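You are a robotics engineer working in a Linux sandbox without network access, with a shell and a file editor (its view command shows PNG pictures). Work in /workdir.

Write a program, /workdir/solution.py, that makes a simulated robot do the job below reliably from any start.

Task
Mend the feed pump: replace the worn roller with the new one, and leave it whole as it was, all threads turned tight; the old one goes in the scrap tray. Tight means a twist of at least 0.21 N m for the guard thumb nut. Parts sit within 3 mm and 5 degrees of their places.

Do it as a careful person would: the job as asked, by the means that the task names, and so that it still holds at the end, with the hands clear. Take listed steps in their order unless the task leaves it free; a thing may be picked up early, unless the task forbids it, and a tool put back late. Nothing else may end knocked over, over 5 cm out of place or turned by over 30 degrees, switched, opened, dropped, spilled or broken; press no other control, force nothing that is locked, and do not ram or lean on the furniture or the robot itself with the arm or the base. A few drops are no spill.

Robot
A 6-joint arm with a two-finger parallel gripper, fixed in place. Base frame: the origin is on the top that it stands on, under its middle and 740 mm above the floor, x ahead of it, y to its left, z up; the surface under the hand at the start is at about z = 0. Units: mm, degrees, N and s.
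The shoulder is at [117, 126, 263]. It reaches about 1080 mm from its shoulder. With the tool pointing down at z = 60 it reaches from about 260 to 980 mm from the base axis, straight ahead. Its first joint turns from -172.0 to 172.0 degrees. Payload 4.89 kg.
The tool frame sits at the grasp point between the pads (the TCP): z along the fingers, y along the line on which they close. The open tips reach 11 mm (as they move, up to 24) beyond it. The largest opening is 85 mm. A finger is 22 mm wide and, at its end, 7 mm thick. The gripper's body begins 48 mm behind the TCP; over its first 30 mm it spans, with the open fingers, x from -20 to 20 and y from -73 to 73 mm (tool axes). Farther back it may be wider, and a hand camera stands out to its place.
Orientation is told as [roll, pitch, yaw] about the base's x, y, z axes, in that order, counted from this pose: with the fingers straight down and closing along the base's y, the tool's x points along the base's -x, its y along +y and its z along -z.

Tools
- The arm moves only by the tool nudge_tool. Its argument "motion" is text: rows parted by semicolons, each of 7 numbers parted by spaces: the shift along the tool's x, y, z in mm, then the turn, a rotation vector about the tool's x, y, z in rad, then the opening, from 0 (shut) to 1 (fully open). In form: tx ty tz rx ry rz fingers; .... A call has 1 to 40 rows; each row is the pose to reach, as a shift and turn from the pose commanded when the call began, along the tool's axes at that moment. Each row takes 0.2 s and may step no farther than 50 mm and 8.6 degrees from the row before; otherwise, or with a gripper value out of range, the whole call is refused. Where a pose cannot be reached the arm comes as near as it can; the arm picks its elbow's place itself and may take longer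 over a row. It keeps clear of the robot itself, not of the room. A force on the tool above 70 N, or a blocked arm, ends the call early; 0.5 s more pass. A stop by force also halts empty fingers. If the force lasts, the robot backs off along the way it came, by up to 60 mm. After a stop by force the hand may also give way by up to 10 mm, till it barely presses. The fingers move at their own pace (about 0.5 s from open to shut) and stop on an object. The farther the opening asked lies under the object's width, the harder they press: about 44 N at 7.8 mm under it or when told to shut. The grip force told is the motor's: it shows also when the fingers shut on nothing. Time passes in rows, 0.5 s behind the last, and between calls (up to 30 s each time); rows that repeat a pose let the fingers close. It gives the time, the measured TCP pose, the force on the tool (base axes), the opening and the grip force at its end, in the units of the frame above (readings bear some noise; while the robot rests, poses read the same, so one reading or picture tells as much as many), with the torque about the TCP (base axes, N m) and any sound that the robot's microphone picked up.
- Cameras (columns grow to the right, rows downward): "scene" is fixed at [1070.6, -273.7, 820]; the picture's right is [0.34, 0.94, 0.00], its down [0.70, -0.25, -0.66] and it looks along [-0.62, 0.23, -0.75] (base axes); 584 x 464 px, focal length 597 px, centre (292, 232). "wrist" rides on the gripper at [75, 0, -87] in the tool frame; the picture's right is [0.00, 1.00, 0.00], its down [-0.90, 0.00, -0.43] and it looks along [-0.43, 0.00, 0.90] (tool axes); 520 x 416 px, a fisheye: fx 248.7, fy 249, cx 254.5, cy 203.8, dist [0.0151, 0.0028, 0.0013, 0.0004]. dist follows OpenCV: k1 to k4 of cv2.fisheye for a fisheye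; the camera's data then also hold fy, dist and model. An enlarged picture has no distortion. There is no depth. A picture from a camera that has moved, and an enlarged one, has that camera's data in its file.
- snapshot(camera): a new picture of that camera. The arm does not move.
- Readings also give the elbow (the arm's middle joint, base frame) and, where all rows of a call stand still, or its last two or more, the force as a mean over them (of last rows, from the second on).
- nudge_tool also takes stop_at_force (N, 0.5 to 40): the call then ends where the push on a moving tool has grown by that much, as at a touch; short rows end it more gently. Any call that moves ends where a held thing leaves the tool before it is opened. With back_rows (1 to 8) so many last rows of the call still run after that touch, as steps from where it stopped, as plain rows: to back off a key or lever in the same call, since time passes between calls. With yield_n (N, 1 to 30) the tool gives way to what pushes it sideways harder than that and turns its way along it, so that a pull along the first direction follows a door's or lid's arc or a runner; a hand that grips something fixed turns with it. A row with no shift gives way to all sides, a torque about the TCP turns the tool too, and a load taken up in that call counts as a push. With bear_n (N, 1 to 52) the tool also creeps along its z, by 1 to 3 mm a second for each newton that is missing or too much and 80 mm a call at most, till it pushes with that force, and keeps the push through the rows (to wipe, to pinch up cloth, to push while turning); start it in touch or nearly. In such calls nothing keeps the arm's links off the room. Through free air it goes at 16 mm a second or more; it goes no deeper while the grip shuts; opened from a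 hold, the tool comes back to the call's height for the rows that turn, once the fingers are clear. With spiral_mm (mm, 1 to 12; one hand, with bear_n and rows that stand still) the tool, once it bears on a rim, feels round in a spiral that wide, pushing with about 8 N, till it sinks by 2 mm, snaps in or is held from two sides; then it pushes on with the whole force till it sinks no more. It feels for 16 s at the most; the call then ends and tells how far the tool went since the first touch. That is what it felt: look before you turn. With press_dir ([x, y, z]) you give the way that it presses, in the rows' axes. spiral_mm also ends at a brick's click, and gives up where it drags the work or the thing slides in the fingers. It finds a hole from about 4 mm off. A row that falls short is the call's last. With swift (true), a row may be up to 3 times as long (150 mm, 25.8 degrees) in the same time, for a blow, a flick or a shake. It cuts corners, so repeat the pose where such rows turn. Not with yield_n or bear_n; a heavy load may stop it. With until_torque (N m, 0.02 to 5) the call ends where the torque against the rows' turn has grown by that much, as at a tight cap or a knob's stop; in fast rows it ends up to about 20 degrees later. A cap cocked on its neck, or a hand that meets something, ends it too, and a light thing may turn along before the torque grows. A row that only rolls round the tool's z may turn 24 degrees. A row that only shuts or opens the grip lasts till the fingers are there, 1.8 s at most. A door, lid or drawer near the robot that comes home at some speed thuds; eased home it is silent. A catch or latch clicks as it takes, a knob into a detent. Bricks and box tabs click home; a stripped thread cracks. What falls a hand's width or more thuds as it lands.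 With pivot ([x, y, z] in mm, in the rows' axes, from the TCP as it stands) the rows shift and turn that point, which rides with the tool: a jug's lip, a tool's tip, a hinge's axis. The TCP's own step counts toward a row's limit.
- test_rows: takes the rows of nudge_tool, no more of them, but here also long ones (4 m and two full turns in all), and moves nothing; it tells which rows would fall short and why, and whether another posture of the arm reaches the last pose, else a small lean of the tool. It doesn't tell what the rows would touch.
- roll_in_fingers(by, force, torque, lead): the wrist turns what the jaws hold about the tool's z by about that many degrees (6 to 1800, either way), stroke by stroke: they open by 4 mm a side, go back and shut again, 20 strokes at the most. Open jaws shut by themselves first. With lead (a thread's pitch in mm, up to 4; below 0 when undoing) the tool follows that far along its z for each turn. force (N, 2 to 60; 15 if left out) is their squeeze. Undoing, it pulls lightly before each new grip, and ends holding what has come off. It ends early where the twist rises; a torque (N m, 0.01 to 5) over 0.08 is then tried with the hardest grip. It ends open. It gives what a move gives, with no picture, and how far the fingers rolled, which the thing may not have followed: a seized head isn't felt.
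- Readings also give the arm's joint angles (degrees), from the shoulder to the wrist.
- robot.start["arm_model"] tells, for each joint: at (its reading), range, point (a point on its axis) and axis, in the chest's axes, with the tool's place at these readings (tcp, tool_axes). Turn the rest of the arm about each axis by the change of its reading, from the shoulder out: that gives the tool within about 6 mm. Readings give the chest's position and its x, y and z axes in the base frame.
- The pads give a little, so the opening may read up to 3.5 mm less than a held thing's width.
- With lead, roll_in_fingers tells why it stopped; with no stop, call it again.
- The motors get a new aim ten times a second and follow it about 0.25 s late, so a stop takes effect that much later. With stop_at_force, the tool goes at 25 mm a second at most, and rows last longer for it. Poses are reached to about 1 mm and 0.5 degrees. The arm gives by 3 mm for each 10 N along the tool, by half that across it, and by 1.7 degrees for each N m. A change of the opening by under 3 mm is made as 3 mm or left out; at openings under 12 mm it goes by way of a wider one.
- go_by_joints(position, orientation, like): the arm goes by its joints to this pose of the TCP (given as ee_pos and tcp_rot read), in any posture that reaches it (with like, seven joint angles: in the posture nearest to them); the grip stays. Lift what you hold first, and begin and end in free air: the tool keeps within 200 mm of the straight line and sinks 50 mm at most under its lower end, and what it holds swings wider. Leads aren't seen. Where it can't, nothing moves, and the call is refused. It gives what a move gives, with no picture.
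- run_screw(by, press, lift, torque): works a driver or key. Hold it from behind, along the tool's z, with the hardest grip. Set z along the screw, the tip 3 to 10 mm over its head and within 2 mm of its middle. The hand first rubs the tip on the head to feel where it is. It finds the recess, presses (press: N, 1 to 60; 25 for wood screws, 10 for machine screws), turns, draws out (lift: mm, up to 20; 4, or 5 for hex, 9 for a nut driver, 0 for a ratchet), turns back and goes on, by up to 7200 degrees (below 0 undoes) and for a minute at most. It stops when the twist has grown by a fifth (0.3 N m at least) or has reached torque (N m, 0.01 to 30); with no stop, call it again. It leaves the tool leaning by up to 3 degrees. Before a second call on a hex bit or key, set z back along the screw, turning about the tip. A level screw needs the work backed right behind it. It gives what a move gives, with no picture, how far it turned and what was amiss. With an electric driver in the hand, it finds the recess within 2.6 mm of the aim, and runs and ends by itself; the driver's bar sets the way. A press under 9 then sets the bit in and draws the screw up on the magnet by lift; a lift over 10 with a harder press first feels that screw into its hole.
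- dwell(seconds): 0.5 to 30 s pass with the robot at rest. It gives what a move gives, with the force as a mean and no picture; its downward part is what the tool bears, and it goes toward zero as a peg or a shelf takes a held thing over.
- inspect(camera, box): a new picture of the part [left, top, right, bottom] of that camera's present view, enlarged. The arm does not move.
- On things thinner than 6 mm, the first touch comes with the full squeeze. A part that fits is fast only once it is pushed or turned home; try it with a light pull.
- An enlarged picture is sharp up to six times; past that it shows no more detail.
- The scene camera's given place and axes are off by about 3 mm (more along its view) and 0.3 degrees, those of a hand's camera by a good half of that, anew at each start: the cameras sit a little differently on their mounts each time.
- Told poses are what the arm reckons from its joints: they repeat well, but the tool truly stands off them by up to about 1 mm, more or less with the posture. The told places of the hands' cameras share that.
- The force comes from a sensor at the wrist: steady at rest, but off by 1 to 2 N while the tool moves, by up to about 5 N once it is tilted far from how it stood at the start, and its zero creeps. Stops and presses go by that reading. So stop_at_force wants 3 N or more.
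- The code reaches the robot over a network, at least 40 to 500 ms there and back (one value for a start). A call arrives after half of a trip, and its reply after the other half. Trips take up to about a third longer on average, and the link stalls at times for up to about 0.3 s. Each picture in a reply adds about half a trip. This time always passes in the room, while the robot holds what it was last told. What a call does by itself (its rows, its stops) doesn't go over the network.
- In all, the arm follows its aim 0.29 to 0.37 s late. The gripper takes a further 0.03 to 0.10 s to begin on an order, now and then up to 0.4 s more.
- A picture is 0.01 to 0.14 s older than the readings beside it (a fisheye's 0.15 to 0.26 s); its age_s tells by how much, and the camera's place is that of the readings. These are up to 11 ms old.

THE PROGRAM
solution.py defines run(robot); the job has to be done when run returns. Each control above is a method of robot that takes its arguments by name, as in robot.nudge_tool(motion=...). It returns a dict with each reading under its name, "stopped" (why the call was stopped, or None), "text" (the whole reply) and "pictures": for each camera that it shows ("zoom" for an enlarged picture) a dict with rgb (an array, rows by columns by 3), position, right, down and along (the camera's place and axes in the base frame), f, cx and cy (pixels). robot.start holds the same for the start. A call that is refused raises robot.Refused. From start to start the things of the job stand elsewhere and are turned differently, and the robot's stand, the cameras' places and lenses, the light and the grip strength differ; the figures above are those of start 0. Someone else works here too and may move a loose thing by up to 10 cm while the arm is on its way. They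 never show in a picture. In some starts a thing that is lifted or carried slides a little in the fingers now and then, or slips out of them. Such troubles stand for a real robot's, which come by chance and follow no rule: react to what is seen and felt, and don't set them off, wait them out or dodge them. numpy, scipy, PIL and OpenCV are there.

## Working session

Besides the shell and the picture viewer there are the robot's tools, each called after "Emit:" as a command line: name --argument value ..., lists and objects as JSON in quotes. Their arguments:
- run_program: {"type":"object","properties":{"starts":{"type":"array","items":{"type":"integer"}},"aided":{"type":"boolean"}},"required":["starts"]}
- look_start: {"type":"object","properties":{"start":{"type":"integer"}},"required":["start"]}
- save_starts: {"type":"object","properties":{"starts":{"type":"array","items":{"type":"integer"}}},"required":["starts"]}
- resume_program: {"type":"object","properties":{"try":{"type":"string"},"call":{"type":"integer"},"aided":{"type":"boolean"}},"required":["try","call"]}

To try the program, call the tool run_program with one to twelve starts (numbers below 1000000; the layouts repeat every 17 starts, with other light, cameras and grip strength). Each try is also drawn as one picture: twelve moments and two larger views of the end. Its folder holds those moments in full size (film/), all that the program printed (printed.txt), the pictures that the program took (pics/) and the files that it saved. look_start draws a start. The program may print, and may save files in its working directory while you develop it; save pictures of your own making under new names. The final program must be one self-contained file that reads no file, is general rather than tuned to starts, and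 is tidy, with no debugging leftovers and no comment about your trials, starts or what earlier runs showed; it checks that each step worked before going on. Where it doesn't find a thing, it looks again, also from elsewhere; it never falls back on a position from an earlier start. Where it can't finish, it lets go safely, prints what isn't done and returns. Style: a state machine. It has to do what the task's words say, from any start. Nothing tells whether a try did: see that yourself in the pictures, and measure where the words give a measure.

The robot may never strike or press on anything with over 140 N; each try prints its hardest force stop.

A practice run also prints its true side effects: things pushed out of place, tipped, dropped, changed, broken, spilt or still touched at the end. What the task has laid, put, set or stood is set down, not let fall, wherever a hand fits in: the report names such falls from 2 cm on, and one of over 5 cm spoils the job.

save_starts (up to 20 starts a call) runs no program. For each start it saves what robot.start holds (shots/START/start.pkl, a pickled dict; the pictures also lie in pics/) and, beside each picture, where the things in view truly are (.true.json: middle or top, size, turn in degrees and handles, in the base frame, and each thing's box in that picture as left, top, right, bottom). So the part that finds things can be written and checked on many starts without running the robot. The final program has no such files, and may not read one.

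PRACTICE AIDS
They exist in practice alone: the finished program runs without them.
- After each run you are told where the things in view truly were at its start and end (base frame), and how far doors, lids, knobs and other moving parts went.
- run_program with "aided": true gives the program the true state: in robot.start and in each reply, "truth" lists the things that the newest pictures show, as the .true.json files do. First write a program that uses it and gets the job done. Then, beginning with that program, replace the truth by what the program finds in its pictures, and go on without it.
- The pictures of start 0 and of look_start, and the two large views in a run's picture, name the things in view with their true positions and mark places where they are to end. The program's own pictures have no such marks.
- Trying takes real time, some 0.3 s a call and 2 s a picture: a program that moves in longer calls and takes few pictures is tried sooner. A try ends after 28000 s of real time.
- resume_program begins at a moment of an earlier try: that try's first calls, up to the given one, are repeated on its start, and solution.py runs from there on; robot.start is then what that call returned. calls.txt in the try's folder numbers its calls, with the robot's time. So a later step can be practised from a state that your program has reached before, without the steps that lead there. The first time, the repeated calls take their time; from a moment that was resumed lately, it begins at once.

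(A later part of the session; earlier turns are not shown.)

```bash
        return self.reading["gripper_width"]

    def wrist_at(self, m):
        """The angle of the last joint with the tool at a pose."""
        out = m[:2, 3] - self.foot[:2]
        swing = bearing(out) - math.degrees(math.asin(np.clip(self.sidestep / np.linalg.norm(out), -1, 1)))
        return wrap(swing - yaw_of(m) + self.wrist_zero)

    def with_wrist(self, m, angle):
        """The same place, with the last joint at this angle."""
        return pose(m[:3, 3], turn("z", self.wrist_at(m) - angle) @ m[:3, :3])

    def spin(self, a, b):
        """The turn about the vertical from one pose to another, the way that the last joint can go."""
        short = wrap(yaw_of(b) - yaw_of(a))
        return short + 360 * round((self.wrist_at(a) - self.wrist_at(b) - short) / 360)

    def leg(self, a, b, step=48.0, spin=None, roll=23.0):
        """Poses along the straight way from a to b."""
        spin = self.spin(a, b) if spin is None else spin
        way = b[:3, 3] - a[:3, 3]
        lean = Rotation.from_matrix(a[:3, :3].T @ turn("z", -spin) @ b[:3, :3]).as_rotvec()
        leaning = math.degrees(np.linalg.norm(lean))
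        rolls_only = leaning < 0.01 and np.linalg.norm(way[:2]) < 0.01 and abs(way[2]) < 2 and tilt_of(a) > 179.99
        count = max(1, math.ceil(np.linalg.norm(way) / step),
                    math.ceil(abs(spin) / roll if rolls_only else (abs(spin) + leaning) / 8.4))
        return [pose(a[:3, 3] + way * t, turn("z", spin * t) @ a[:3, :3] @ Rotation.from_rotvec(lean * t).as_matrix())
                for t in np.arange(1, count + 1) / count]

    def follow(self, rows, **options):
        """Run rows of (pose, opening); tell why they were stopped, if they were."""
        for first in range(0, len(rows), ROWS_PER_CALL):
            batch, lines, last = rows[first:first + ROWS_PER_CALL], [], np.zeros(3)
            for m, opening in batch:
                move = np.linalg.inv(self.aim) @ m
                vector = Rotation.from_matrix(move[:3, :3]).as_rotvec()
                if np.linalg.norm(vector - last) > math.pi:
                    vector *= 1 - 2 * math.pi / np.linalg.norm(vector)
                last = vector
                lines.append(" ".join("%.5f" % v for v in (*move[:3, 3], *vector, opening / FULL_OPENING)))
            self.reading = self.robot.nudge_tool(motion="; ".join(lines), **options)
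            stopped = self.reading["stopped"]
            if stopped:
                self._stopped_on(batch, stopped)
                return stopped
            self.aim, self.opening = batch[-1]
        return None

    def _stopped_on(self, batch, reason):
        """Work out the pose that is commanded after a stop."""
        way = batch[-1][0][:3, 3] - self.aim[:3, 3]
        if "on the row's line" in reason and np.linalg.norm(way) > 0.1:
            way /= np.linalg.norm(way)
            self.aim = shifted(self.aim, way * np.dot(self.tool[:3, 3] - self.aim[:3, 3], way))
        else:
            self.aim = self.tool
        self.opening = min(batch, key=lambda row: np.abs(row[0] - self.aim).sum())[1]

    def through(self, poses, opening=None):
        """Move through free air; it is trouble if the arm does not get there."""
        opening = self.opening if opening is None else opening
        stopped = self.follow([(m, opening) for m in poses + poses[-1:]])
        self.check_grip()
        miss = np.linalg.norm(self.tool[:3, 3] - poses[-1][:3, 3])
        if stopped or miss > 4:
            self.aim = self.tool
            raise Trouble("the arm stopped %.0f mm short (%s)" % (miss, stopped))

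    def check_grip(self):
        if self.opening == 0 and self.width < 4:
            raise Dropped("the fingers are empty")

    def move(self, target, opening=None, step=48.0):
        self.through(self.leg(self.aim, target, step), opening)

    def travel(self, target, height, opening=None):
        """Go up to a height, across and down to the target."""
        poses = [self.aim]
        if poses[-1][2, 3] < height - 1:
            poses += self.leg(poses[-1], at_height(poses[-1], height))
            poses += poses[-1:]
        over = at_height(target, max(height, target[2, 3]))
        spin = self.spin(poses[-1], over)
        on_the_way = 8.0 * max(1, math.ceil(np.linalg.norm(over[:3, 3] - poses[-1][:3, 3]) / 48))
        if abs(spin) > on_the_way + 20:
            level = pointing_down(poses[-1][:3, 3], yaw_of(poses[-1]))
            first = math.copysign(abs(spin) - on_the_way, spin)
            if abs(self.wrist_at(level) - first) < WRIST_LIMIT:
                poses += self.leg(poses[-1], level, spin=0)
                poses += self.leg(level, pointing_down(level[:3, 3], yaw_of(level) + first), spin=first)
        poses += self.leg(poses[-1], over)
        if target[2, 3] < over[2, 3] - 1:
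            poses += poses[-1:] + self.leg(over, target)
        self.through(poses[1:], opening)

    def settle(self, target):
        """Go to a pose close by, and take out what the joints' play leaves of the error."""
        self.move(target)
        for _ in range(2):
            error = target[:3, 3] - self.tool[:3, 3]
            if np.linalg.norm(error[:2]) < 0.45:
                break
            self.move(shifted(self.aim, 0.7 * error * (1, 1, 0)))

    def feel(self, shift, force, step=5.0):
        """Go straight on till the push has grown by this force; tell whether it did."""
        rows = [(m, self.opening) for m in self.leg(self.aim, shifted(self.aim, shift), step, spin=0)]
        stopped = self.follow(rows, stop_at_force=force)
        self.check_grip()
        return bool(stopped)

    def grip(self, opening):
        self.follow([(self.aim, opening)])
        self.opening = opening

    def snapshot(self, camera):
        reply = self.robot.snapshot(camera=camera)
        return View(reply["pictures"][camera], self.reading, camera == "wrist", self.mount)

    def close_up(self, points, margin=8.0):
        """An enlarged picture of these points from the hand camera."""
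        lens = self.lens
        points = apply(lens.tool @ np.linalg.inv(self.tool), points)
        pixels = lens.project(points)
        low, high = pixels.min(axis=0), pixels.max(axis=0)
        half = max((high - low).max() / 2 + margin * lens.pixels_per_mm(points.mean(axis=0)), 45)
        half = min(half, 150)
        middle = np.clip((low + high) / 2, half, (lens.width - half, lens.height - half))
        reply = self.robot.inspect(camera="wrist", box=[int(v) for v in (*(middle - half), *(middle + half))])
        return View(reply["pictures"]["zoom"], self.reading, True, self.mount)


EOF
cat > src/f_job.py <<'EOF'
# ---------------------------------------------------------------- the job

CARRY_Z = 192.0  # TCP height at which a held part clears the studs
HIGH_Z = 380.0  # TCP height over everything on the bench
PITCH = 1.25
TIGHT = 0.40  # N m, with a margin over what is asked
GOOD_MATCH = 0.6


class Job:
    """The state machine. Each state does one step, checks it and returns the next state."""

    def __init__(self, robot):
        self.robot, self.arm, self.bench = robot, Arm(robot), Bench()
        self.pump = Thing("pump", DRIVE, "blue", (9000, 50000), 360)
        self.tray = Thing("scrap tray", TRAY, "red", (5000, 22000), 180)
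        self.nuts, self.guard, self.spider, self.worn, self.new = make_parts()
        self.parts = [*self.nuts, self.guard, self.spider, self.worn, self.new]
        self.to_remove = [*self.nuts, self.guard, self.spider, self.worn]
        self.to_fit = [self.new, self.spider, self.guard, *self.nuts]
        self.part = None  # the part being worked on
        self.in_hand = None  # its pose in the tool frame, while it is held

    # ---- what is known

    def known(self, but=None):
        """The things whose places are known."""
        for part in self.parts:
            if part.fitted:
                part.pose = None if self.pump.pose is None or part.seat is None else self.pump.pose @ part.seat
        return [t for t in (self.pump, self.tray, *self.parts) if t.pose is not None and t is not but]

    def pump_solids(self):
        """The pump as it stands now, with the parts that are on it."""
        solids = list(DRIVE)
        for part in (*self.nuts, self.guard, self.spider):
            if part.fitted:
                solids += placed([s for s in part.solids if not s.group.startswith("mark")], part.seat)
        for pin in PINS:
            solids += placed(NEW_ROLLER[:1], flat(*pin, ROLLER_Z), seen=False)
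        if self.guard.fitted:
            solids = [Solid(s.points, s.group, s.shade, s.opaque or s.group == "plate") for s in solids]
        return solids

    def shape_of(self, thing):
        return self.pump_solids() if thing is self.pump else thing.solids

    # ---- looking

    def close_up(self, thing, m, margin=10.0):
        view = self.arm.close_up(np.vstack(thing.pieces(m)), margin)
        if self.in_hand is not None and thing is not self.part:
            view.hide(self.part.solids, self.arm.tool @ self.in_hand)
        return view

    def measure(self, thing, view, m, reach, yaws=(0,)):
        """Fit a thing that stands near the pose m; None if it does not show there."""
        solids = self.shape_of(thing)
        fit = Fit([view], solids, search(view, solids, m, reach, yaws), LEVEL if thing.period else ROUND)
        good = fit.match > GOOD_MATCH and fit.seen > 0.3
        if good and isinstance(thing, Part):
            inside = view.cover([apply(fit.pose, s.points) for s in solids if s.opaque]) & view.clear
            good = view.colours()["mat"][inside].mean() < 0.3
        return fit if good else None

    def look_again(self, thing, reach=8.0):
        """Measure a thing from where the hand is; tell whether it is still about in its place."""
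        turns = (-8, -4, 0, 4, 8) if thing.period and thing.radius < 50 else (-2, 0, 2) if thing.period else (0,)
        fit = self.measure(thing, self.close_up(thing, thing.pose, reach + 4), thing.pose, reach, turns)
        if fit:
            thing.pose = fit.pose
        return fit is not None

    def spot(self, thing, view):
        """Look for a thing in an overview that the hand camera has just taken."""
        level = DECK_Z if thing is self.pump else thing.height * 0.7
        for x, y, yaw in self.bench.blobs(view, thing, self.known(but=thing), level)[:4]:
            zoom = self.close_up(thing, flat(x, y, 0, yaw), 25)
            if thing.period == 120:
                tries = [(0, range(0, 120, 8))]
            elif thing.period:
                tries = [(yaw + quarter, (-9, -6, -3, 0, 3, 6, 9)) for quarter in range(0, thing.period, 90)]
            else:
                tries = [(0, (0,))]
            fits = [self.measure(thing, zoom, flat(x, y, 0, yaw), 8 + thing.radius / 6, turns) for yaw, turns in tries]
            if any(fits):
                thing.pose = max(filter(None, fits), key=lambda fit: fit.match).pose
                return True
        return False

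    def overviews(self, middle):
        """Take the hand high over the bench, to one place after another, and yield what it sees."""
        heading, out = bearing(middle), float(np.linalg.norm(middle[:2]))
        for farther, aside in ((-40, 30), (-110, -170), (170, -30), (-150, 170), (120, 150), (120, -220)):
            place = turn("z", heading) @ (np.clip(out + farther, 330, 800), aside, HIGH_Z)
            self.arm.travel(pointing_down(place, heading), min(HIGH_Z, max(self.arm.aim[2, 3], 330)),
                            FULL_OPENING if self.in_hand is None else None)
            view = self.arm.snapshot("wrist")
            if self.in_hand is not None:
                view.hide(self.part.solids, self.arm.tool @ self.in_hand)
            yield view

    def find(self, thing):
        """Search the bench for a thing that is not where it was."""
        print("looking for the", thing.name)
        middle = (self.pump.pose if thing.pose is None else thing.pose)[:3, 3]
        for view in self.overviews(middle):
            if self.spot(thing, view):
                return
        raise Trouble("the %s is nowhere to be seen" % thing.name)

    def watch_held(self):
        """Measure how the part sits in the fingers now."""
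        part, tool = self.part, self.arm.tool
        expected = tool @ self.in_hand
        view = self.close_up(part, expected, 8)
        play = (2, 2, 0, 0, 0, 3 if part.period else 0)
        fit = Fit([view], part.solids, search(view, part.solids, expected, 4), play)
        if fit.match > 0.5:
            self.in_hand = np.linalg.inv(tool) @ fit.pose
        return fit

    # ---- planning

    def go_over(self, target, opening=None):
        """Travel to a pose, high enough for what stands on the way."""
        way = np.linspace(self.arm.aim[:3, 3], target[:3, 3], 30)
        tall = self.bench.heights([]) >= Bench.TALL
        room = self.bench.read(ndimage.distance_transform_edt(~tall), way).min() * Bench.CELL
        self.arm.travel(target, CARRY_Z if room > 40 else 330, opening)

    def roomiest(self, part, choices):
        """Of these tool poses, the one that leaves the open hand most room and the wrist least to turn."""
        room, rim = self.bench.room(self.known(but=part)), hand_rim(part.width + 14)
        choices = [m for m in choices if abs(self.arm.wrist_at(m)) < WRIST_LIMIT + 6]
        if not choices:
            raise Trouble("the wrist cannot turn to the %s" % part.name)
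        return max(choices, key=lambda m: min(self.bench.clearance(room, apply(m, rim)), 25)
                   - abs(self.arm.spin(self.arm.aim, m)) / 40)

    @staticmethod
    def grasps(part, m, yaws=None):
        return [m @ pointing_down((0, 0, part.grip_height), yaw) for yaw in yaws or part.grip_yaws]

    def parking_place(self, part):
        """A free place near the pump: the tool pose for it, and the room that it leaves."""
        bench, pump = self.bench, self.pump.pose[:3, 3]
        others = self.known(but=part)
        room = bench.room(others)
        from_edge = ndimage.distance_transform_edt(bench.top()) * bench.CELL
        places = bench.places[::4, ::4].reshape(-1, 2)
        out, from_pump = np.linalg.norm(places, axis=1), np.linalg.norm(places - pump[:2], axis=1)
        usable = (out > 320) & (out < 820) & (from_pump < 420) & bench.read(bench.bare, places)
        places, from_pump = places[usable], from_pump[usable]
        places = np.column_stack([places, np.full(len(places), part.grip_height)])
        body = np.vstack([s.points for s in part.solids if s.group != "handle"])
        body = body[ConvexHull(body[:, :2]).vertices] * (1, 1, 0)
        body = np.vstack([body * share for share in (1, 0.5)] + [(body + np.roll(body, 1, axis=0)) / 2])
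        body = apply(np.linalg.inv(self.grasps(part, np.eye(4))[0]), body[::max(1, len(body) // 30)])
        rim = np.vstack([hand_rim(part.width + 14), body])
        way = np.linspace(places, np.tile(pump, (len(places), 1)), 12, axis=1)
        detour = np.maximum(60 - bench.read(room[-1], way).min(axis=1), 0)
        best = (-np.inf, None, 0)
        for yaw in range(0, 360, 15):
            tool = pointing_down((0, 0, 0), yaw)
            free = bench.clearance(room, places[:, None] + apply(tool, rim))
            edge = bench.read(from_edge, places[:, None] + apply(tool, body)).min(axis=1)
            wrist = wrap(np.degrees(np.arctan2(places[:, 1], places[:, 0])) - yaw + self.arm.wrist_zero - 18)
            score = (np.minimum(free, 30) + np.minimum(free, 10) * 3 + np.minimum(edge, 90) / 5
                     + np.minimum(edge, 30) * 2 - from_pump / 25 - detour / 5
                     - np.abs(wrist - self.arm.wrist) / 60 - 1000 * (np.abs(wrist) > WRIST_LIMIT - 20))
            k = int(score.argmax())
            if score[k] > best[0]:
                best = (score[k], shifted(tool, places[k]), min(free[k], edge[k]))
        return best[1:]

    # ---- handling

    def reach_for(self, part, choices):
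        """Bring the open fingers round a part, measuring it on the way; False if it is not there."""
        arm = self.arm
        grasp = choices(part.pose)
        relative = np.linalg.inv(part.pose) @ grasp
        self.go_over(shifted(grasp, 55 * UP), part.width + 14)
        if part.fitted:
            if not self.look_again(self.pump):
                self.find(self.pump)
                return False
            self.known()
        elif not self.look_again(part, 14):
            self.find(part)
            return False
        arm.move(shifted(part.pose @ relative, (part.height - part.grip_height + 30) * UP))
        if not self.look_again(part, 4) and not part.fitted:
            return False
        grasp = part.pose @ relative
        arm.settle(at_height(grasp, arm.aim[2, 3]))
        if arm.feel((grasp[2, 3] - arm.aim[2, 3]) * UP, 6):
            raise Trouble("the fingers met something on the way to the %s" % part.name)
        return True

    def take_hold(self, part):
        """Shut the fingers on the part and note how it sits in them."""
        arm = self.arm
        arm.grip(0)
        if not part.width - 4 < arm.width < part.width + 2.5:
            arm.grip(part.width + 14)
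            raise Trouble("the fingers did not close on the %s" % part.name)
        self.in_hand = np.linalg.inv(arm.tool) @ part.pose
        self.in_hand[1, 3] = 0
        self.watch_held()

    def let_go(self, rise=30.0):
        part, arm = self.part, self.arm
        part.pose = arm.tool @ self.in_hand
        arm.grip(part.width + 12)
        self.in_hand = None
        arm.move(shifted(arm.aim, rise * UP))

    def set_down(self, level):
        """Lower the held part till it stands on a top at this level, and let go."""
        arm, part = self.arm, self.part
        self.watch_held()
        foot = min(piece[:, 2].min() for piece in part.pieces(arm.tool @ self.in_hand))
        arm.move(shifted(arm.aim, (level + 10 - foot) * UP))
        if not arm.feel(-16 * UP, 4, step=2.5):
            raise Trouble("the %s found nothing to stand on" % part.name)
        self.let_go()
        part.pose = flat(*part.pose[:2, 3], level, yaw_of(part.pose))

    def swing_back(self, angle, z):
        """Rows that open the fingers, turn the wrist to an angle at a height, and shut them again."""
        arm, wide = self.arm, 38.0
        here = pointing_down((*self.axis, z), yaw_of(arm.aim))
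        back = arm.leg(here, arm.with_wrist(here, angle))
        return [(here, 0), (here, wide)] + [(m, wide) for m in back + back[-1:]] + [(back[-1], 0)]

    def stroke(self, start, angle, roll=23.0):
        """Rows that turn a held nut till the wrist is at an angle, following its thread."""
        end = self.arm.with_wrist(start, angle)
        spin = self.arm.spin(start, end)
        return [(m, 0) for m in self.arm.leg(start, shifted(end, PITCH * spin / 360 * UP), spin=spin, roll=roll)]

    # ---- states

    def survey(self):
        """Find the pump, the tray and the new roller, and map the free places."""
        start = self.robot.start
        views = [View(start["pictures"]["scene"], start, False, None)]
        rough = self.bench.blobs(views[0], self.pump, [], DECK_Z) + self.bench.blobs(self.arm.lens, self.pump, [], DECK_Z)
        missing = [self.pump, self.tray, self.new]
        for view in self.overviews(np.array(rough[0][:2]) if rough else self.arm.aim[:2, 3]):
            views.append(view)
            missing = [thing for thing in missing if not self.spot(thing, view)]
            if not missing and len(views) > 3:
                self.bench.observe(views, self.known())
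                return self.calibrate
        raise Trouble("not found: " + ", ".join(thing.name for thing in missing))

    def calibrate(self):
        """Look at the pump from three sides, which tells how the hand camera really sits."""
        arm, solids, views = self.arm, self.pump_solids(), []
        for angle, height in ((-20, 250), (70, 200), (160, 200)):
            over = arm.with_wrist(pointing_down((*self.pump.pose[:2, 3], height), 0), angle)
            self.go_over(over, FULL_OPENING)
            views.append(self.close_up(self.pump, self.pump.pose, 14))
        fit = Fit(views, solids, search(views[0], solids, self.pump.pose, 8), mount=arm.mount,
                  reaches=(10, 8, 6, 4, 3, 2, 2))
        if fit.match < GOOD_MATCH:
            return self.survey
        self.pump.pose, arm.mount = fit.pose, fit.mount
        return self.choose

    def choose(self):
        """Pick the next step from what is still to do."""
        if self.to_remove:
            self.part = self.to_remove[0]
            if not self.part.fitted:
                return self.fetch
            if self.part.seat is None:
                return self.tell_worn
            return self.unscrew if self.part in self.nuts else self.lift_off
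        if self.to_fit:
            self.part = self.to_fit[0]
            return self.fetch
        return self.finish

    def unscrew(self):
        arm, nut = self.arm, self.part
        self.known()
        if not self.reach_for(nut, lambda m: arm.with_wrist(self.grasps(nut, m)[0], WRIST_LIMIT)):
            return self.unscrew
        self.axis = arm.aim[:2, 3].copy()
        self.take_hold(nut)
        rows = []
        for _ in range(14):
            rows += self.stroke(rows[-1][0] if rows else arm.aim, -WRIST_LIMIT)
            level = rows[-1][0][2, 3]
            rows += [(shifted(rows[-1][0], 2.2 * UP), 0)] * 2
            if arm.follow(rows):
                raise Trouble("turning the %s was stopped" % nut.name)
            arm.check_grip()
            if arm.tool[2, 3] > level + 1.3:
                if not arm.feel(14 * UP, 9):
                    nut.fitted, nut.pose = False, None
                    return self.park
            rows = self.swing_back(WRIST_LIMIT, level)
        raise Trouble("the %s does not come off" % nut.name)

    def tell_worn(self):
        """See which of the three rollers is the brown one."""
        pump = self.pump
        over = [pump.pose @ pointing_down((0, 0, 170), yaw) for yaw in range(0, 360, 30)]
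        self.go_over(min((m for m in over if abs(self.arm.wrist_at(m)) < WRIST_LIMIT),
                         key=lambda m: abs(self.arm.spin(self.arm.aim, m))), 60)
        view = self.close_up(pump, pump.pose)
        fit = self.measure(pump, view, pump.pose, 8, (-2, 0, 2))
        if not fit:
            self.find(pump)
            return self.tell_worn
        pump.pose = fit.pose
        warmth = []
        for pin in PINS:
            face = [(*np.add(pin, polar(7, a)), SPIDER_Z) for a in range(0, 360, 20)]
            red, _, blue = np.median(view.read(view.rgb, view.project(apply(pump.pose, face))), axis=0)
            warmth.append(math.log((red + 8) / (blue + 8)))
        order = np.argsort(warmth)
        if warmth[order[2]] - warmth[order[1]] < 0.15:
            raise Trouble("no roller looks worn")
        self.worn.seat = self.new.seat = flat(*PINS[order[2]], ROLLER_Z, PIN_ANGLES[order[2]])
        return self.lift_off

    def lift_off(self):
        """Draw the guard, the spider or the worn roller off its studs or pins."""
        arm, part = self.arm, self.part
        self.known()
        yaws = (0, 180) if part is self.worn else None
        if not self.reach_for(part, lambda m: self.roomiest(part, self.grasps(part, m, yaws))):
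            return self.lift_off
        self.take_hold(part)
        part.fitted, part.pose = False, None
        if arm.feel((part.travel + 4) * UP, 15):
            raise Trouble("the %s sticks" % part.name)
        return self.scrap if part is self.worn else self.park

    def park(self):
        """Set the held part down on a free place of the bench."""
        arm, part = self.arm, self.part
        for _ in range(4):
            place, room = self.parking_place(part)
            if room < 4:
                raise Trouble("there is no room for the %s" % part.name)
            if apart(place, arm.aim) < 30:
                break
            self.go_over(shifted(place, 70 * UP))
            view = arm.snapshot("wrist")
            view.hide([Solid(s.points, s.group) for s in part.solids], arm.tool @ self.in_hand)
            self.bench.observe([view], self.known(), around=place[:3, 3])
            if self.bench.clearance(self.bench.room(self.known()), apply(place, hand_rim(part.width + 14))) > min(room - 4, 10):
                break
        self.set_down(0)
        self.to_remove.remove(part)
        return self.choose

    def scrap(self):
        """Stand the worn roller in the middle of the tray."""
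        part, tray = self.part, self.tray
        self.go_over(at_height(self.roomiest(part, self.grasps(part, shifted(tray.pose, 30 * UP))), 150))
        if not self.look_again(tray, 14):
            self.find(tray)
            return self.scrap
        self.arm.move(shifted(self.arm.aim, (*(tray.pose[:2, 3] - self.arm.aim[:2, 3]), -60)))
        self.set_down(4)
        self.to_remove.remove(part)
        return self.choose

    def fetch(self):
        """Pick a part up from the bench."""
        part = self.part
        if part.pose is None:
            self.find(part)
        if not self.reach_for(part, lambda m: self.roomiest(part, self.grasps(part, m))):
            return self.fetch
        self.take_hold(part)
        part.pose = None
        if part in self.to_remove:
            return self.scrap if part is self.worn else self.park
        return self.slip_on

    def seat_for_tool(self, relative):
        """The tool pose that puts the held part on its seat, with the tool turned as given on the pump."""
        part = self.part
        seat = self.pump.pose @ part.seat
        held = pointing_down((0, 0, 0), yaw_of(self.pump.pose) + relative) @ self.in_hand
        spare = wrap(yaw_of(held) - yaw_of(seat), part.period) if part.period else 0
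        return flat(*seat[:3, 3], yaw_of(held) - spare) @ np.linalg.inv(self.in_hand)

    def slip_on(self):
        """Put the held part over its pins or studs and lower it."""
        arm, part = self.arm, self.part
        if part in self.nuts:
            first = arm.with_wrist(self.pump.pose @ part.seat @ pointing_down((0, 0, 0), 0), -WRIST_LIMIT)
        else:
            yaws = (0, 180) if part is self.new else None
            first = self.roomiest(part, self.grasps(part, self.pump.pose @ part.seat, yaws))
        relative = yaw_of(first) - yaw_of(self.pump.pose)
        self.go_over(shifted(self.seat_for_tool(relative), max(part.travel + 14, 30) * UP))
        if not self.look_again(self.pump):
            self.find(self.pump)
            return self.slip_on
        self.watch_held()
        seated = self.seat_for_tool(relative)
        depth = 8.5 if part in self.nuts else 0.0
        offsets = [(0, 0)] + [polar(r, a) for r, count in ((1.1, 6), (2.2, 10)) for a in np.arange(count) * 360 / count]
        for offset in offsets:
            arm.settle(shifted(seated, (*offset, part.travel + 3)))
            arm.feel((seated[2, 3] - 3 - arm.aim[2, 3]) * UP, 5, step=3)
            left = arm.tool[2, 3] - seated[2, 3]
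            print("   left", round(left, 1), "offset", offset)
            if left < depth + 2:
                break
            arm.feel((seated[2, 3] + part.travel + 3 - arm.aim[2, 3]) * UP, 15)
        else:
            raise Trouble("the %s does not go on" % part.name)
        if part in self.nuts:
            return self.screw_on
        self.let_go()
        part.fitted = True
        self.to_fit.remove(part)
        return self.choose

    def screw_on(self):
        """Run the nut down its stud, then tighten it in small steps."""
        arm, nut = self.arm, self.part
        self.axis = (self.pump.pose @ nut.seat)[:2, 3]
        home = NUT_Z + nut.grip_height
        arm.move(pointing_down(arm.aim[:3, 3] - 0.6 * UP, yaw_of(arm.aim)))
        for _ in range(14):
            roll = 23 if arm.tool[2, 3] > home + 1.5 else 12
            if arm.follow(self.stroke(arm.aim, WRIST_LIMIT, roll), until_torque=0.12):
                break
            arm.follow(self.swing_back(-WRIST_LIMIT, arm.tool[2, 3]))
        else:
            raise Trouble("the %s does not take the thread" % nut.name)
        arm.check_grip()
        if arm.wrist > WRIST_LIMIT - 50:
            arm.follow(self.swing_back(arm.wrist - 90, arm.tool[2, 3]))
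        for _ in range(16):
            step = 6 if arm.twist < TIGHT - 0.2 else 3
            arm.follow([(pose(arm.aim[:3, 3], turn("z", -step) @ arm.aim[:3, :3]), 0)])
            print("   twist", arm.twist, arm.tool[2, 3], arm.width)
            if arm.twist >= TIGHT:
                break
        else:
            raise Trouble("the %s does not get tight" % nut.name)
        self.let_go()
        nut.fitted = True
        self.to_fit.remove(nut)
        return self.choose

    def finish(self):
        self.arm.move(at_height(self.arm.aim, 260), FULL_OPENING)
        print("done")
        return None

    def run(self):
        state, troubles = self.survey, 0
        while state:
            try:
                state = state()
            except Dropped as trouble:
                print("dropped", trouble)
                troubles += 1
                self.part.pose = self.arm.tool
                self.in_hand = None
                self.part.fitted = False
                self.arm.grip(FULL_OPENING)
                self.arm.snapshot("wrist")
                self.arm.snapshot("scene")
                self.find(self.part)
                state = self.choose


def run(robot):
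    Job(robot).run()
EOF
cat > dev/debug.py <<'EOF'


# ======== dev instrumentation
import time as _time, os as _os, pickle as _pickle, sys as _sys
_N = [0]
_T = {}
_plain_run = run
def _draw(v, solids, m, name):
    im = v.rgb.astype(np.uint8).copy()
    im[~v.clear] = im[~v.clear] * 0.8 + np.array([30, 0, 30])
    o = Outline(v, solids, m)
    if len(o.points):
        off, st = o.nearest_edges(3)
        for p, d, s in zip(o.pixels, off, st):
            cv2.circle(im, tuple(np.rint(p).astype(int).tolist()), 1, (0, 255, 0) if abs(d) < 1.2 and s > .025 else (255, 0, 0), -1)
    cv2.imwrite(name, im[..., ::-1], [cv2.IMWRITE_JPEG_QUALITY, 80])
_fit_init = Fit.__init__
def _fit(self, views, solids, m, *a, **k):
    _fit_init(self, views, solids, m, *a, **k)
    _N[0] += 1
    print('      fit#%d %s pic%d match %.2f seen %.2f p %s yaw %.1f tilt %.1f moved %s' % (_N[0], solids[0].group, getattr(views[0], 'n', -1), self.match, self.seen, self.pose[:3, 3].round(1), yaw_of(self.pose), tilt_of(self.pose), (self.pose - m)[:3, 3].round(1)), ('mount %s %s' % (self.mount[:3].round(2), np.degrees(self.mount[3:]).round(2))) if k.get('mount') is not None else '')
    if _T.get('draw', True) and self.match > 0.3:
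        _draw(views[0], solids, self.pose, 'fit_%03d.jpg' % _N[0])
Fit.__init__ = _fit
_view_init = View.__init__
def _view(self, picture, reading, on_hand, mount):
    _view_init(self, picture, reading, on_hand, mount)
    self.n = _T.get('calls', 0)
    _T.setdefault('views', {})[self.n] = ({k: v for k, v in picture.items() if k != 'rgb'}, {k: reading[k] for k in ('ee_pos', 'tcp_rot', 'gripper_width')}, on_hand, mount, _T.get('truth'), _T.get('state'), None if _T.get('job') is None else _T['job'].in_hand)
View.__init__ = _view
class _Spy:
    def __init__(s, robot):
        s._r = robot; s.start = robot.start; s.Refused = robot.Refused
    def __getattr__(s, name):
        f = getattr(s._r, name)
        def call(**k):
            r = f(**k)
            _T['calls'] = _T.get('calls', 0) + 1
            if r.get('truth'): _T['truth'] = r['truth']
            if name not in ('snapshot', 'inspect', 'test_rows'):
                extra = [l for l in r['text'].split('\n') if l.split(':')[0] not in ('clock', 'ee_pos', 'tcp_rot', 'contact_force', 'ft_torque', 'gripper_width', 'grip_force', 'joint angles', 'elbow', 'chest position', 'chest axes', 'mean force', "joints allow a turn about the tool's z of")]
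                print('    c%d t%.0f n%d %s p%s r%s F%s Tz %.2f w%.1f j6 %.0f %s' % (_T['calls'], r['clock'], k.get('motion', '').count(';') + 1, {a: b for a, b in k.items() if a != 'motion'} or '', r['ee_pos'], r['tcp_rot'], r['contact_force'], r['ft_torque'][2], r['gripper_width'], r['joint angles'][-1], ' | '.join(extra).replace("the commanded pose now lies on the row's line, as far along as the tool got", 'LINE').replace('the force on the tool changed by as much as was asked', 'FORCE')))
            elif r.get('truth'):
                now = sorted((t['name'][-9:], t['centre'], t['yaw'], t['tilt']) for t in r['truth'] if 'centre' in t)
                seen = _T.setdefault('seen', set())
                new = [t for t in now if str(t) not in seen]
                seen.update(str(t) for t in now)
                if new: print('      truth', ' '.join('%s%s/%d/%d' % (n, [int(v) for v in c], y, t) for n, c, y, t in new))
            return r
        return call
def _trace(name):
    f = getattr(Job, name)
    def g(self, *a, **k):
        _T['state'] = (name, self.part and self.part.name); _T['job'] = self
        print('STATE', name, self.part and self.part.name, 'c%d' % _T.get('calls', 0), 'cpu %.0f' % _time.process_time())
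        if not a:
            keep = self.robot, self.arm.robot, self.arm.lens
            self.robot = self.arm.robot = self.arm.lens = None
            _T.setdefault('saves', {})[_T.get('calls', 0)] = (name, _freeze(self))
            self.robot, self.arm.robot, self.arm.lens = keep
        return f(self, *a, **k)
    g.__name__ = name
    setattr(Job, name, g)
def _freeze(job):
    things = {t.name: {k: v for k, v in vars(t).items() if k in ('pose', 'seat', 'fitted', 'last', 'lost')} for t in [job.pump, job.tray, *job.parts]}
    import copy
    return copy.deepcopy(dict(things=things, remove=[p.name for p in job.to_remove], fit=[p.name for p in job.to_fit], part=job.part and job.part.name, in_hand=job.in_hand, aim=job.arm.aim, opening=job.arm.opening, mount=job.arm.mount, bare=np.packbits(job.bench.bare), taken=np.packbits(job.bench.taken), extra={k: v for k, v in vars(job).items() if k in ('axis', 'gripped')}))
for _n in ('survey', 'calibrate', 'unscrew', 'tell_worn', 'lift_off', 'park', 'scrap', 'fetch', 'slip_on', 'screw_on', 'finish', 'retrieve', 'tighten', 'check_seat', 'stand_up', 'inspect_work', 'regrip'):
    if hasattr(Job, _n): _trace(_n)
def run(robot):
    try:
        _plain_run(_Spy(robot))
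    finally:
        _pickle.dump({k: _T.get(k) for k in ('views', 'saves')}, open('dbg.pkl', 'wb'))
EOF
cat > dev/build.sh <<'EOF'
#!/bin/bash
cd /workdir; cat src/[a-z]_*.py > dev/lib.py
if [ "$1" = debug ]; then cat dev/lib.py dev/debug.py > solution.py; fi
if [ "$1" = final ]; then cp dev/lib.py solution.py; fi
EOF
dev/build.sh debug
cat > /tmp/t.py <<'EOF'
import sys,time; sys.path.insert(0,'dev')
from io_ import *
from lib import *
class R: pass
ims=[]
for i in range(17):
    r=R(); r.start=start(i); j=Job(r)
    d=[t for t in truth(i) if t['name']=='feed pump drive'][0]
    v=View(r.start['pictures']['scene'],r.start,False,None)
    print(i,d['centre'][:2],np.round(j.bench.blobs(v,j.pump,[],56)).tolist(),np.round(j.bench.blobs(j.arm.lens,j.pump,[],56)).tolist(), round(j.arm.wrist_zero,1), round(j.arm.sidestep), j.arm.foot.round())
for i in (0,1,3,5,6,10,12,14):
    r=R(); r.start=start(i); j=Job(r)
    T=json.load(open(f'runs/007_start{i}/truth.json'))+truth(i)
    g=lambda n:[t for t in T if t['name']==n and (n!='roller' or t['centre'][2]<30)][0]
    vs=[view(f) for f in sorted(glob.glob(f'runs/007_start{i}/pics/*wrist.png'))[1:4]]
    for th,n,z in((j.pump,'feed pump drive',56),(j.tray,'scrap tray',21),(j.new,'roller',18)):
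        t=g(n)
        print(i,n,t['centre'][:2],t['yaw'],[np.round(j.bench.blobs(v,th,j.known(),z)).tolist() for v in vs])
        th.pose=flat(*t['centre'][:2],0,t['yaw'])
    j.bench.observe(vs+[View(r.start['pictures']['scene'],r.start,False,None)],j.known())
    t0=time.time()
    for p in (*j.nuts,j.guard,j.spider):
        p.fitted=False;p.pose=None
        pl,room=j.parking_place(p); p.pose=pl@np.linalg.inv(j.grasps(p,np.eye(4))[0]); print('   ',p.name,pl[:3,3],round(yaw_of(pl)),round(room))
    print(time.time()-t0)
    H=j.bench.heights(j.known())
    im=np.dstack([np.where(H>0,80+H/2,0),j.bench.bare*70+j.bench.top()*40,np.where((H>0)&(H<200),255,0)]).astype(np.uint8)
    ims.append(im[100:520][::-1].copy())
grid(ims,4)
EOF
python3 /tmp/t.py
```

```text
0 [472.0, -46.0] [[486.0, -52.0, 52.0]] [[470.0, -47.0, 52.0]] 0.1 134 [ 60.   0. 263.]
1 [499.0, -277.0] [[498.0, -298.0, 84.0]] [[454.0, -281.0, 83.0]] -0.1 135 [ 60.  -0. 263.]
2 [570.0, -153.0] [[590.0, -164.0, 51.0]] [[568.0, -147.0, 50.0]] 0.1 134 [ 60.   0. 263.]
3 [410.0, -203.0] [[399.0, -226.0, 85.0]] [[400.0, -212.0, 86.0]] -0.0 134 [ 60.   0. 263.]
4 [472.0, -157.0] [[471.0, -169.0, 8.0]] [[469.0, -162.0, 8.0]] 0.0 134 [ 60.   0. 263.]
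5 [520.0, -151.0] [[507.0, -161.0, 42.0], [990.0, 83.0, 39.0]] [[521.0, -153.0, 42.0]] -0.0 134 [ 60.  -0. 263.]
6 [508.0, -342.0] [[510.0, -356.0, 58.0]] [[508.0, -341.0, 59.0]] -0.0 134 [ 60.   0. 263.]
7 [588.0, -188.0] [[601.0, -206.0, 45.0]] [[568.0, -182.0, 45.0]] -0.0 134 [ 60.   0. 263.]
8 [608.0, -243.0] [[614.0, -254.0, 87.0]] [[603.0, -243.0, 87.0]] 0.0 134 [ 60.   0. 263.]
9 [484.0, -169.0] [[494.0, -168.0, 6.0]] [[484.0, -144.0, 7.0]] 0.0 134 [ 60.   0. 263.]
10 [350.0, -388.0] [[343.0, -405.0, 55.0]] [[344.0, -392.0, 53.0]] 0.0 134 [ 60.  -0. 263.]
11 [547.0, -63.0] [[541.0, -80.0, 40.0]] [[545.0, -65.0, 40.0]] -0.0 134 [ 60.   0. 263.]
12 [605.0, -157.0] [[601.0, -178.0, 65.0]] [[603.0, -155.0, 65.0]] -0.0 134 [ 60.  -0. 263.]
13 [552.0, -83.0] [[525.0, -101.0, 12.0]] [[546.0, -99.0, 12.0]] 0.0 134 [ 60.   0. 263.]
14 [437.0, -54.0] [[446.0, -58.0, 84.0]] [[437.0, -53.0, 84.0]] -0.0 134 [ 60.   0. 263.]
15 [544.0, -217.0] [[528.0, -229.0, 76.0]] [[544.0, -211.0, 76.0]] -0.0 134 [ 60.   0. 263.]
16 [442.0, 1.0] [[458.0, -2.0, 76.0]] [[442.0, 4.0, 76.0]] -0.0 134 [ 60.   0. 263.]
0 feed pump drive [472.0, -46.0] 53.0 [[[464.0, -43.0, 52.0]], [[466.0, -54.0, 53.0]], [[473.0, -47.0, 52.0]]]
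0 scrap tray [721.0, 2.0] -151.0 [[[719.0, -2.0, 28.0]], [], [[722.0, 0.0, 28.0]]]
0 roller [219.0, -200.0] 17.0 [[[778.0, -248.0, 63.0], [211.0, -131.0, 45.0]], [[219.0, -201.0, 90.0]], [[378.0, -215.0, 68.0]]]
    thumb nut 1 [342.  -6.  28.] -30 32
    thumb nut 2 [ 618. -126.   28.] 0 31
    guard [ 750. -126.   36.] 0 32
    spider [ 318.  -102.    34.5] 15 30
2.3145456314086914
1 feed pump drive [499.0, -277.0] -7.0 [[[495.0, -272.0, 83.0]], [[490.0, -275.0, 83.0]], [[497.0, -276.0, 83.0]]]
1 scrap tray [652.0, -436.0] -21.0 [[[651.0, -433.0, 70.0]], [[651.0, -433.0, 69.0]], [[652.0, -434.0, 69.0]]]
1 roller [387.0, -437.0] 141.0 [[[387.0, -435.0, 90.0]], [[385.0, -436.0, 63.0]], []]
    thumb nut 1 [ 462. -402.   28.] 75 30
    thumb nut 2 [ 462. -114.   28.] 45 32
    guard [ 342. -174.   36.] 30 31
    spider [ 342.  -318.    34.5] 15 30
2.5239806175231934
3 feed pump drive [410.0, -203.0] -4.0 [[[406.0, -197.0, 86.0]], [[400.0, -204.0, 87.0]], [[412.0, -204.0, 86.0]]]
3 scrap tray [754.0, -127.0] -18.0 [[[750.0, -124.0, 72.0]], [], [[753.0, -129.0, 72.0]]]
3 roller [548.0, -118.0] 121.0 [[[546.0, -118.0, 68.0], [337.0, -299.0, 86.0], [-45.0, -252.0, 90.0], [27.0, -252.0, 0.0]], [[546.0, -120.0, 27.0]], [[549.0, -122.0, 90.0]]]
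    thumb nut 1 [330. -54.  28.] 60 33
    thumb nut 2 [ 246. -270.   28.] 15 32
    guard [ 594. -198.   36.] 75 30
    spider [486.  -66.   34.5] 60 31
2.4242923259735107
5 feed pump drive [520.0, -151.0] -48.0 [[[518.0, -150.0, 42.0]], [[513.0, -159.0, 42.0]], [[522.0, -152.0, 42.0]]]
5 scrap tray [773.0, -50.0] 19.0 [[[771.0, -52.0, 20.0]], [], [[773.0, -51.0, 20.0]]]
5 roller [324.0, -273.0] 86.0 [[[207.0, -279.0, 53.0], [349.0, -190.0, 63.0], [235.0, -301.0, 81.0], [88.0, -256.0, 14.0]], [[326.0, -274.0, 45.0]], []]
    thumb nut 1 [ 426. -234.   28.] 45 32
    thumb nut 2 [ 366. -162.   28.] 15 34
    guard [378. -42.  36.] 30 32
    spider [630.  -66.   34.5] 15 31
2.872089147567749
6 feed pump drive [508.0, -342.0] -31.0 [[[506.0, -335.0, 59.0]], [[500.0, -342.0, 59.0]], [[511.0, -342.0, 59.0]]]
6 scrap tray [650.0, -536.0] -75.0 [[[651.0, -529.0, 16.0]], [[647.0, -533.0, 16.0]], [[653.0, -534.0, 16.0]]]
6 roller [347.0, -367.0] 90.0 [[[346.0, -367.0, 45.0], [300.0, -328.0, 31.0]], [[347.0, -366.0, 45.0]], [[1093.0, -485.0, 79.0]]]
    thumb nut 1 [ 450. -462.   28.] 45 30
    thumb nut 2 [ 390. -450.   28.] 0 30
    guard [ 450. -162.   36.] 15 30
    spider [ 354.  -270.    34.5] 0 33
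2.868121385574341
10 feed pump drive [350.0, -388.0] -36.0 [[[348.0, -383.0, 54.0]], [[344.0, -387.0, 54.0]], [[352.0, -389.0, 54.0]]]
10 scrap tray [510.0, -533.0] -78.0 [[[512.0, -532.0, 10.0]], [[493.0, -558.0, 58.0]], [[513.0, -534.0, 12.0]]]
10 roller [355.0, -226.0] -95.0 [[[356.0, -226.0, 90.0]], [[356.0, -228.0, 90.0]], [[358.0, -226.0, 90.0]]]
    thumb nut 1 [ 186. -306.   28.] 15 31
    thumb nut 2 [ 246. -222.   28.] 30 32
    guard [ 582. -390.   36.] 0 36
    spider [ 414.  -570.    34.5] 15 31
2.5300261974334717
12 feed pump drive [605.0, -157.0] -24.0 [[[601.0, -151.0, 65.0]], [[599.0, -159.0, 66.0]], [[604.0, -153.0, 66.0]]]
12 scrap tray [858.0, -171.0] -1.0 [[[858.0, -166.0, 90.0]], [[858.0, -189.0, 0.0]], [[860.0, -166.0, 0.0]]]
12 roller [455.0, -158.0] 104.0 [[[453.0, -159.0, 90.0], [443.0, -222.0, 81.0]], [[453.0, -156.0, 90.0]], [[612.0, -296.0, 41.0]]]
    thumb nut 1 [ 546. -270.   28.] 60 32
    thumb nut 2 [726. -42.  28.] 15 31
    guard [ 414. -234.   36.] -15 36
    spider [ 738.  -258.    34.5] 0 31
2.6952757835388184
14 feed pump drive [437.0, -54.0] -6.0 [[[435.0, -52.0, 84.0]], [[431.0, -55.0, 85.0], [252.0, 280.0, 74.0]], [[436.0, -53.0, 84.0]]]
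14 scrap tray [676.0, -106.0] -37.0 [[[677.0, -103.0, 54.0]], [[676.0, -106.0, 53.0]], [[677.0, -105.0, 54.0]]]
14 roller [470.0, 68.0] 108.0 [[[470.0, 68.0, 0.0], [260.0, -99.0, 18.0], [141.0, -194.0, 90.0]], [[468.0, 66.0, 56.0]], [[470.0, 66.0, 90.0]]]
    thumb nut 1 [594.  30.  28.] 0 34
    thumb nut 2 [342.  78.  28.] -45 30
    guard [726.   6.  36.] -15 34
    spider [ 294.  -138.    34.5] 15 30
2.3986330032348633
```

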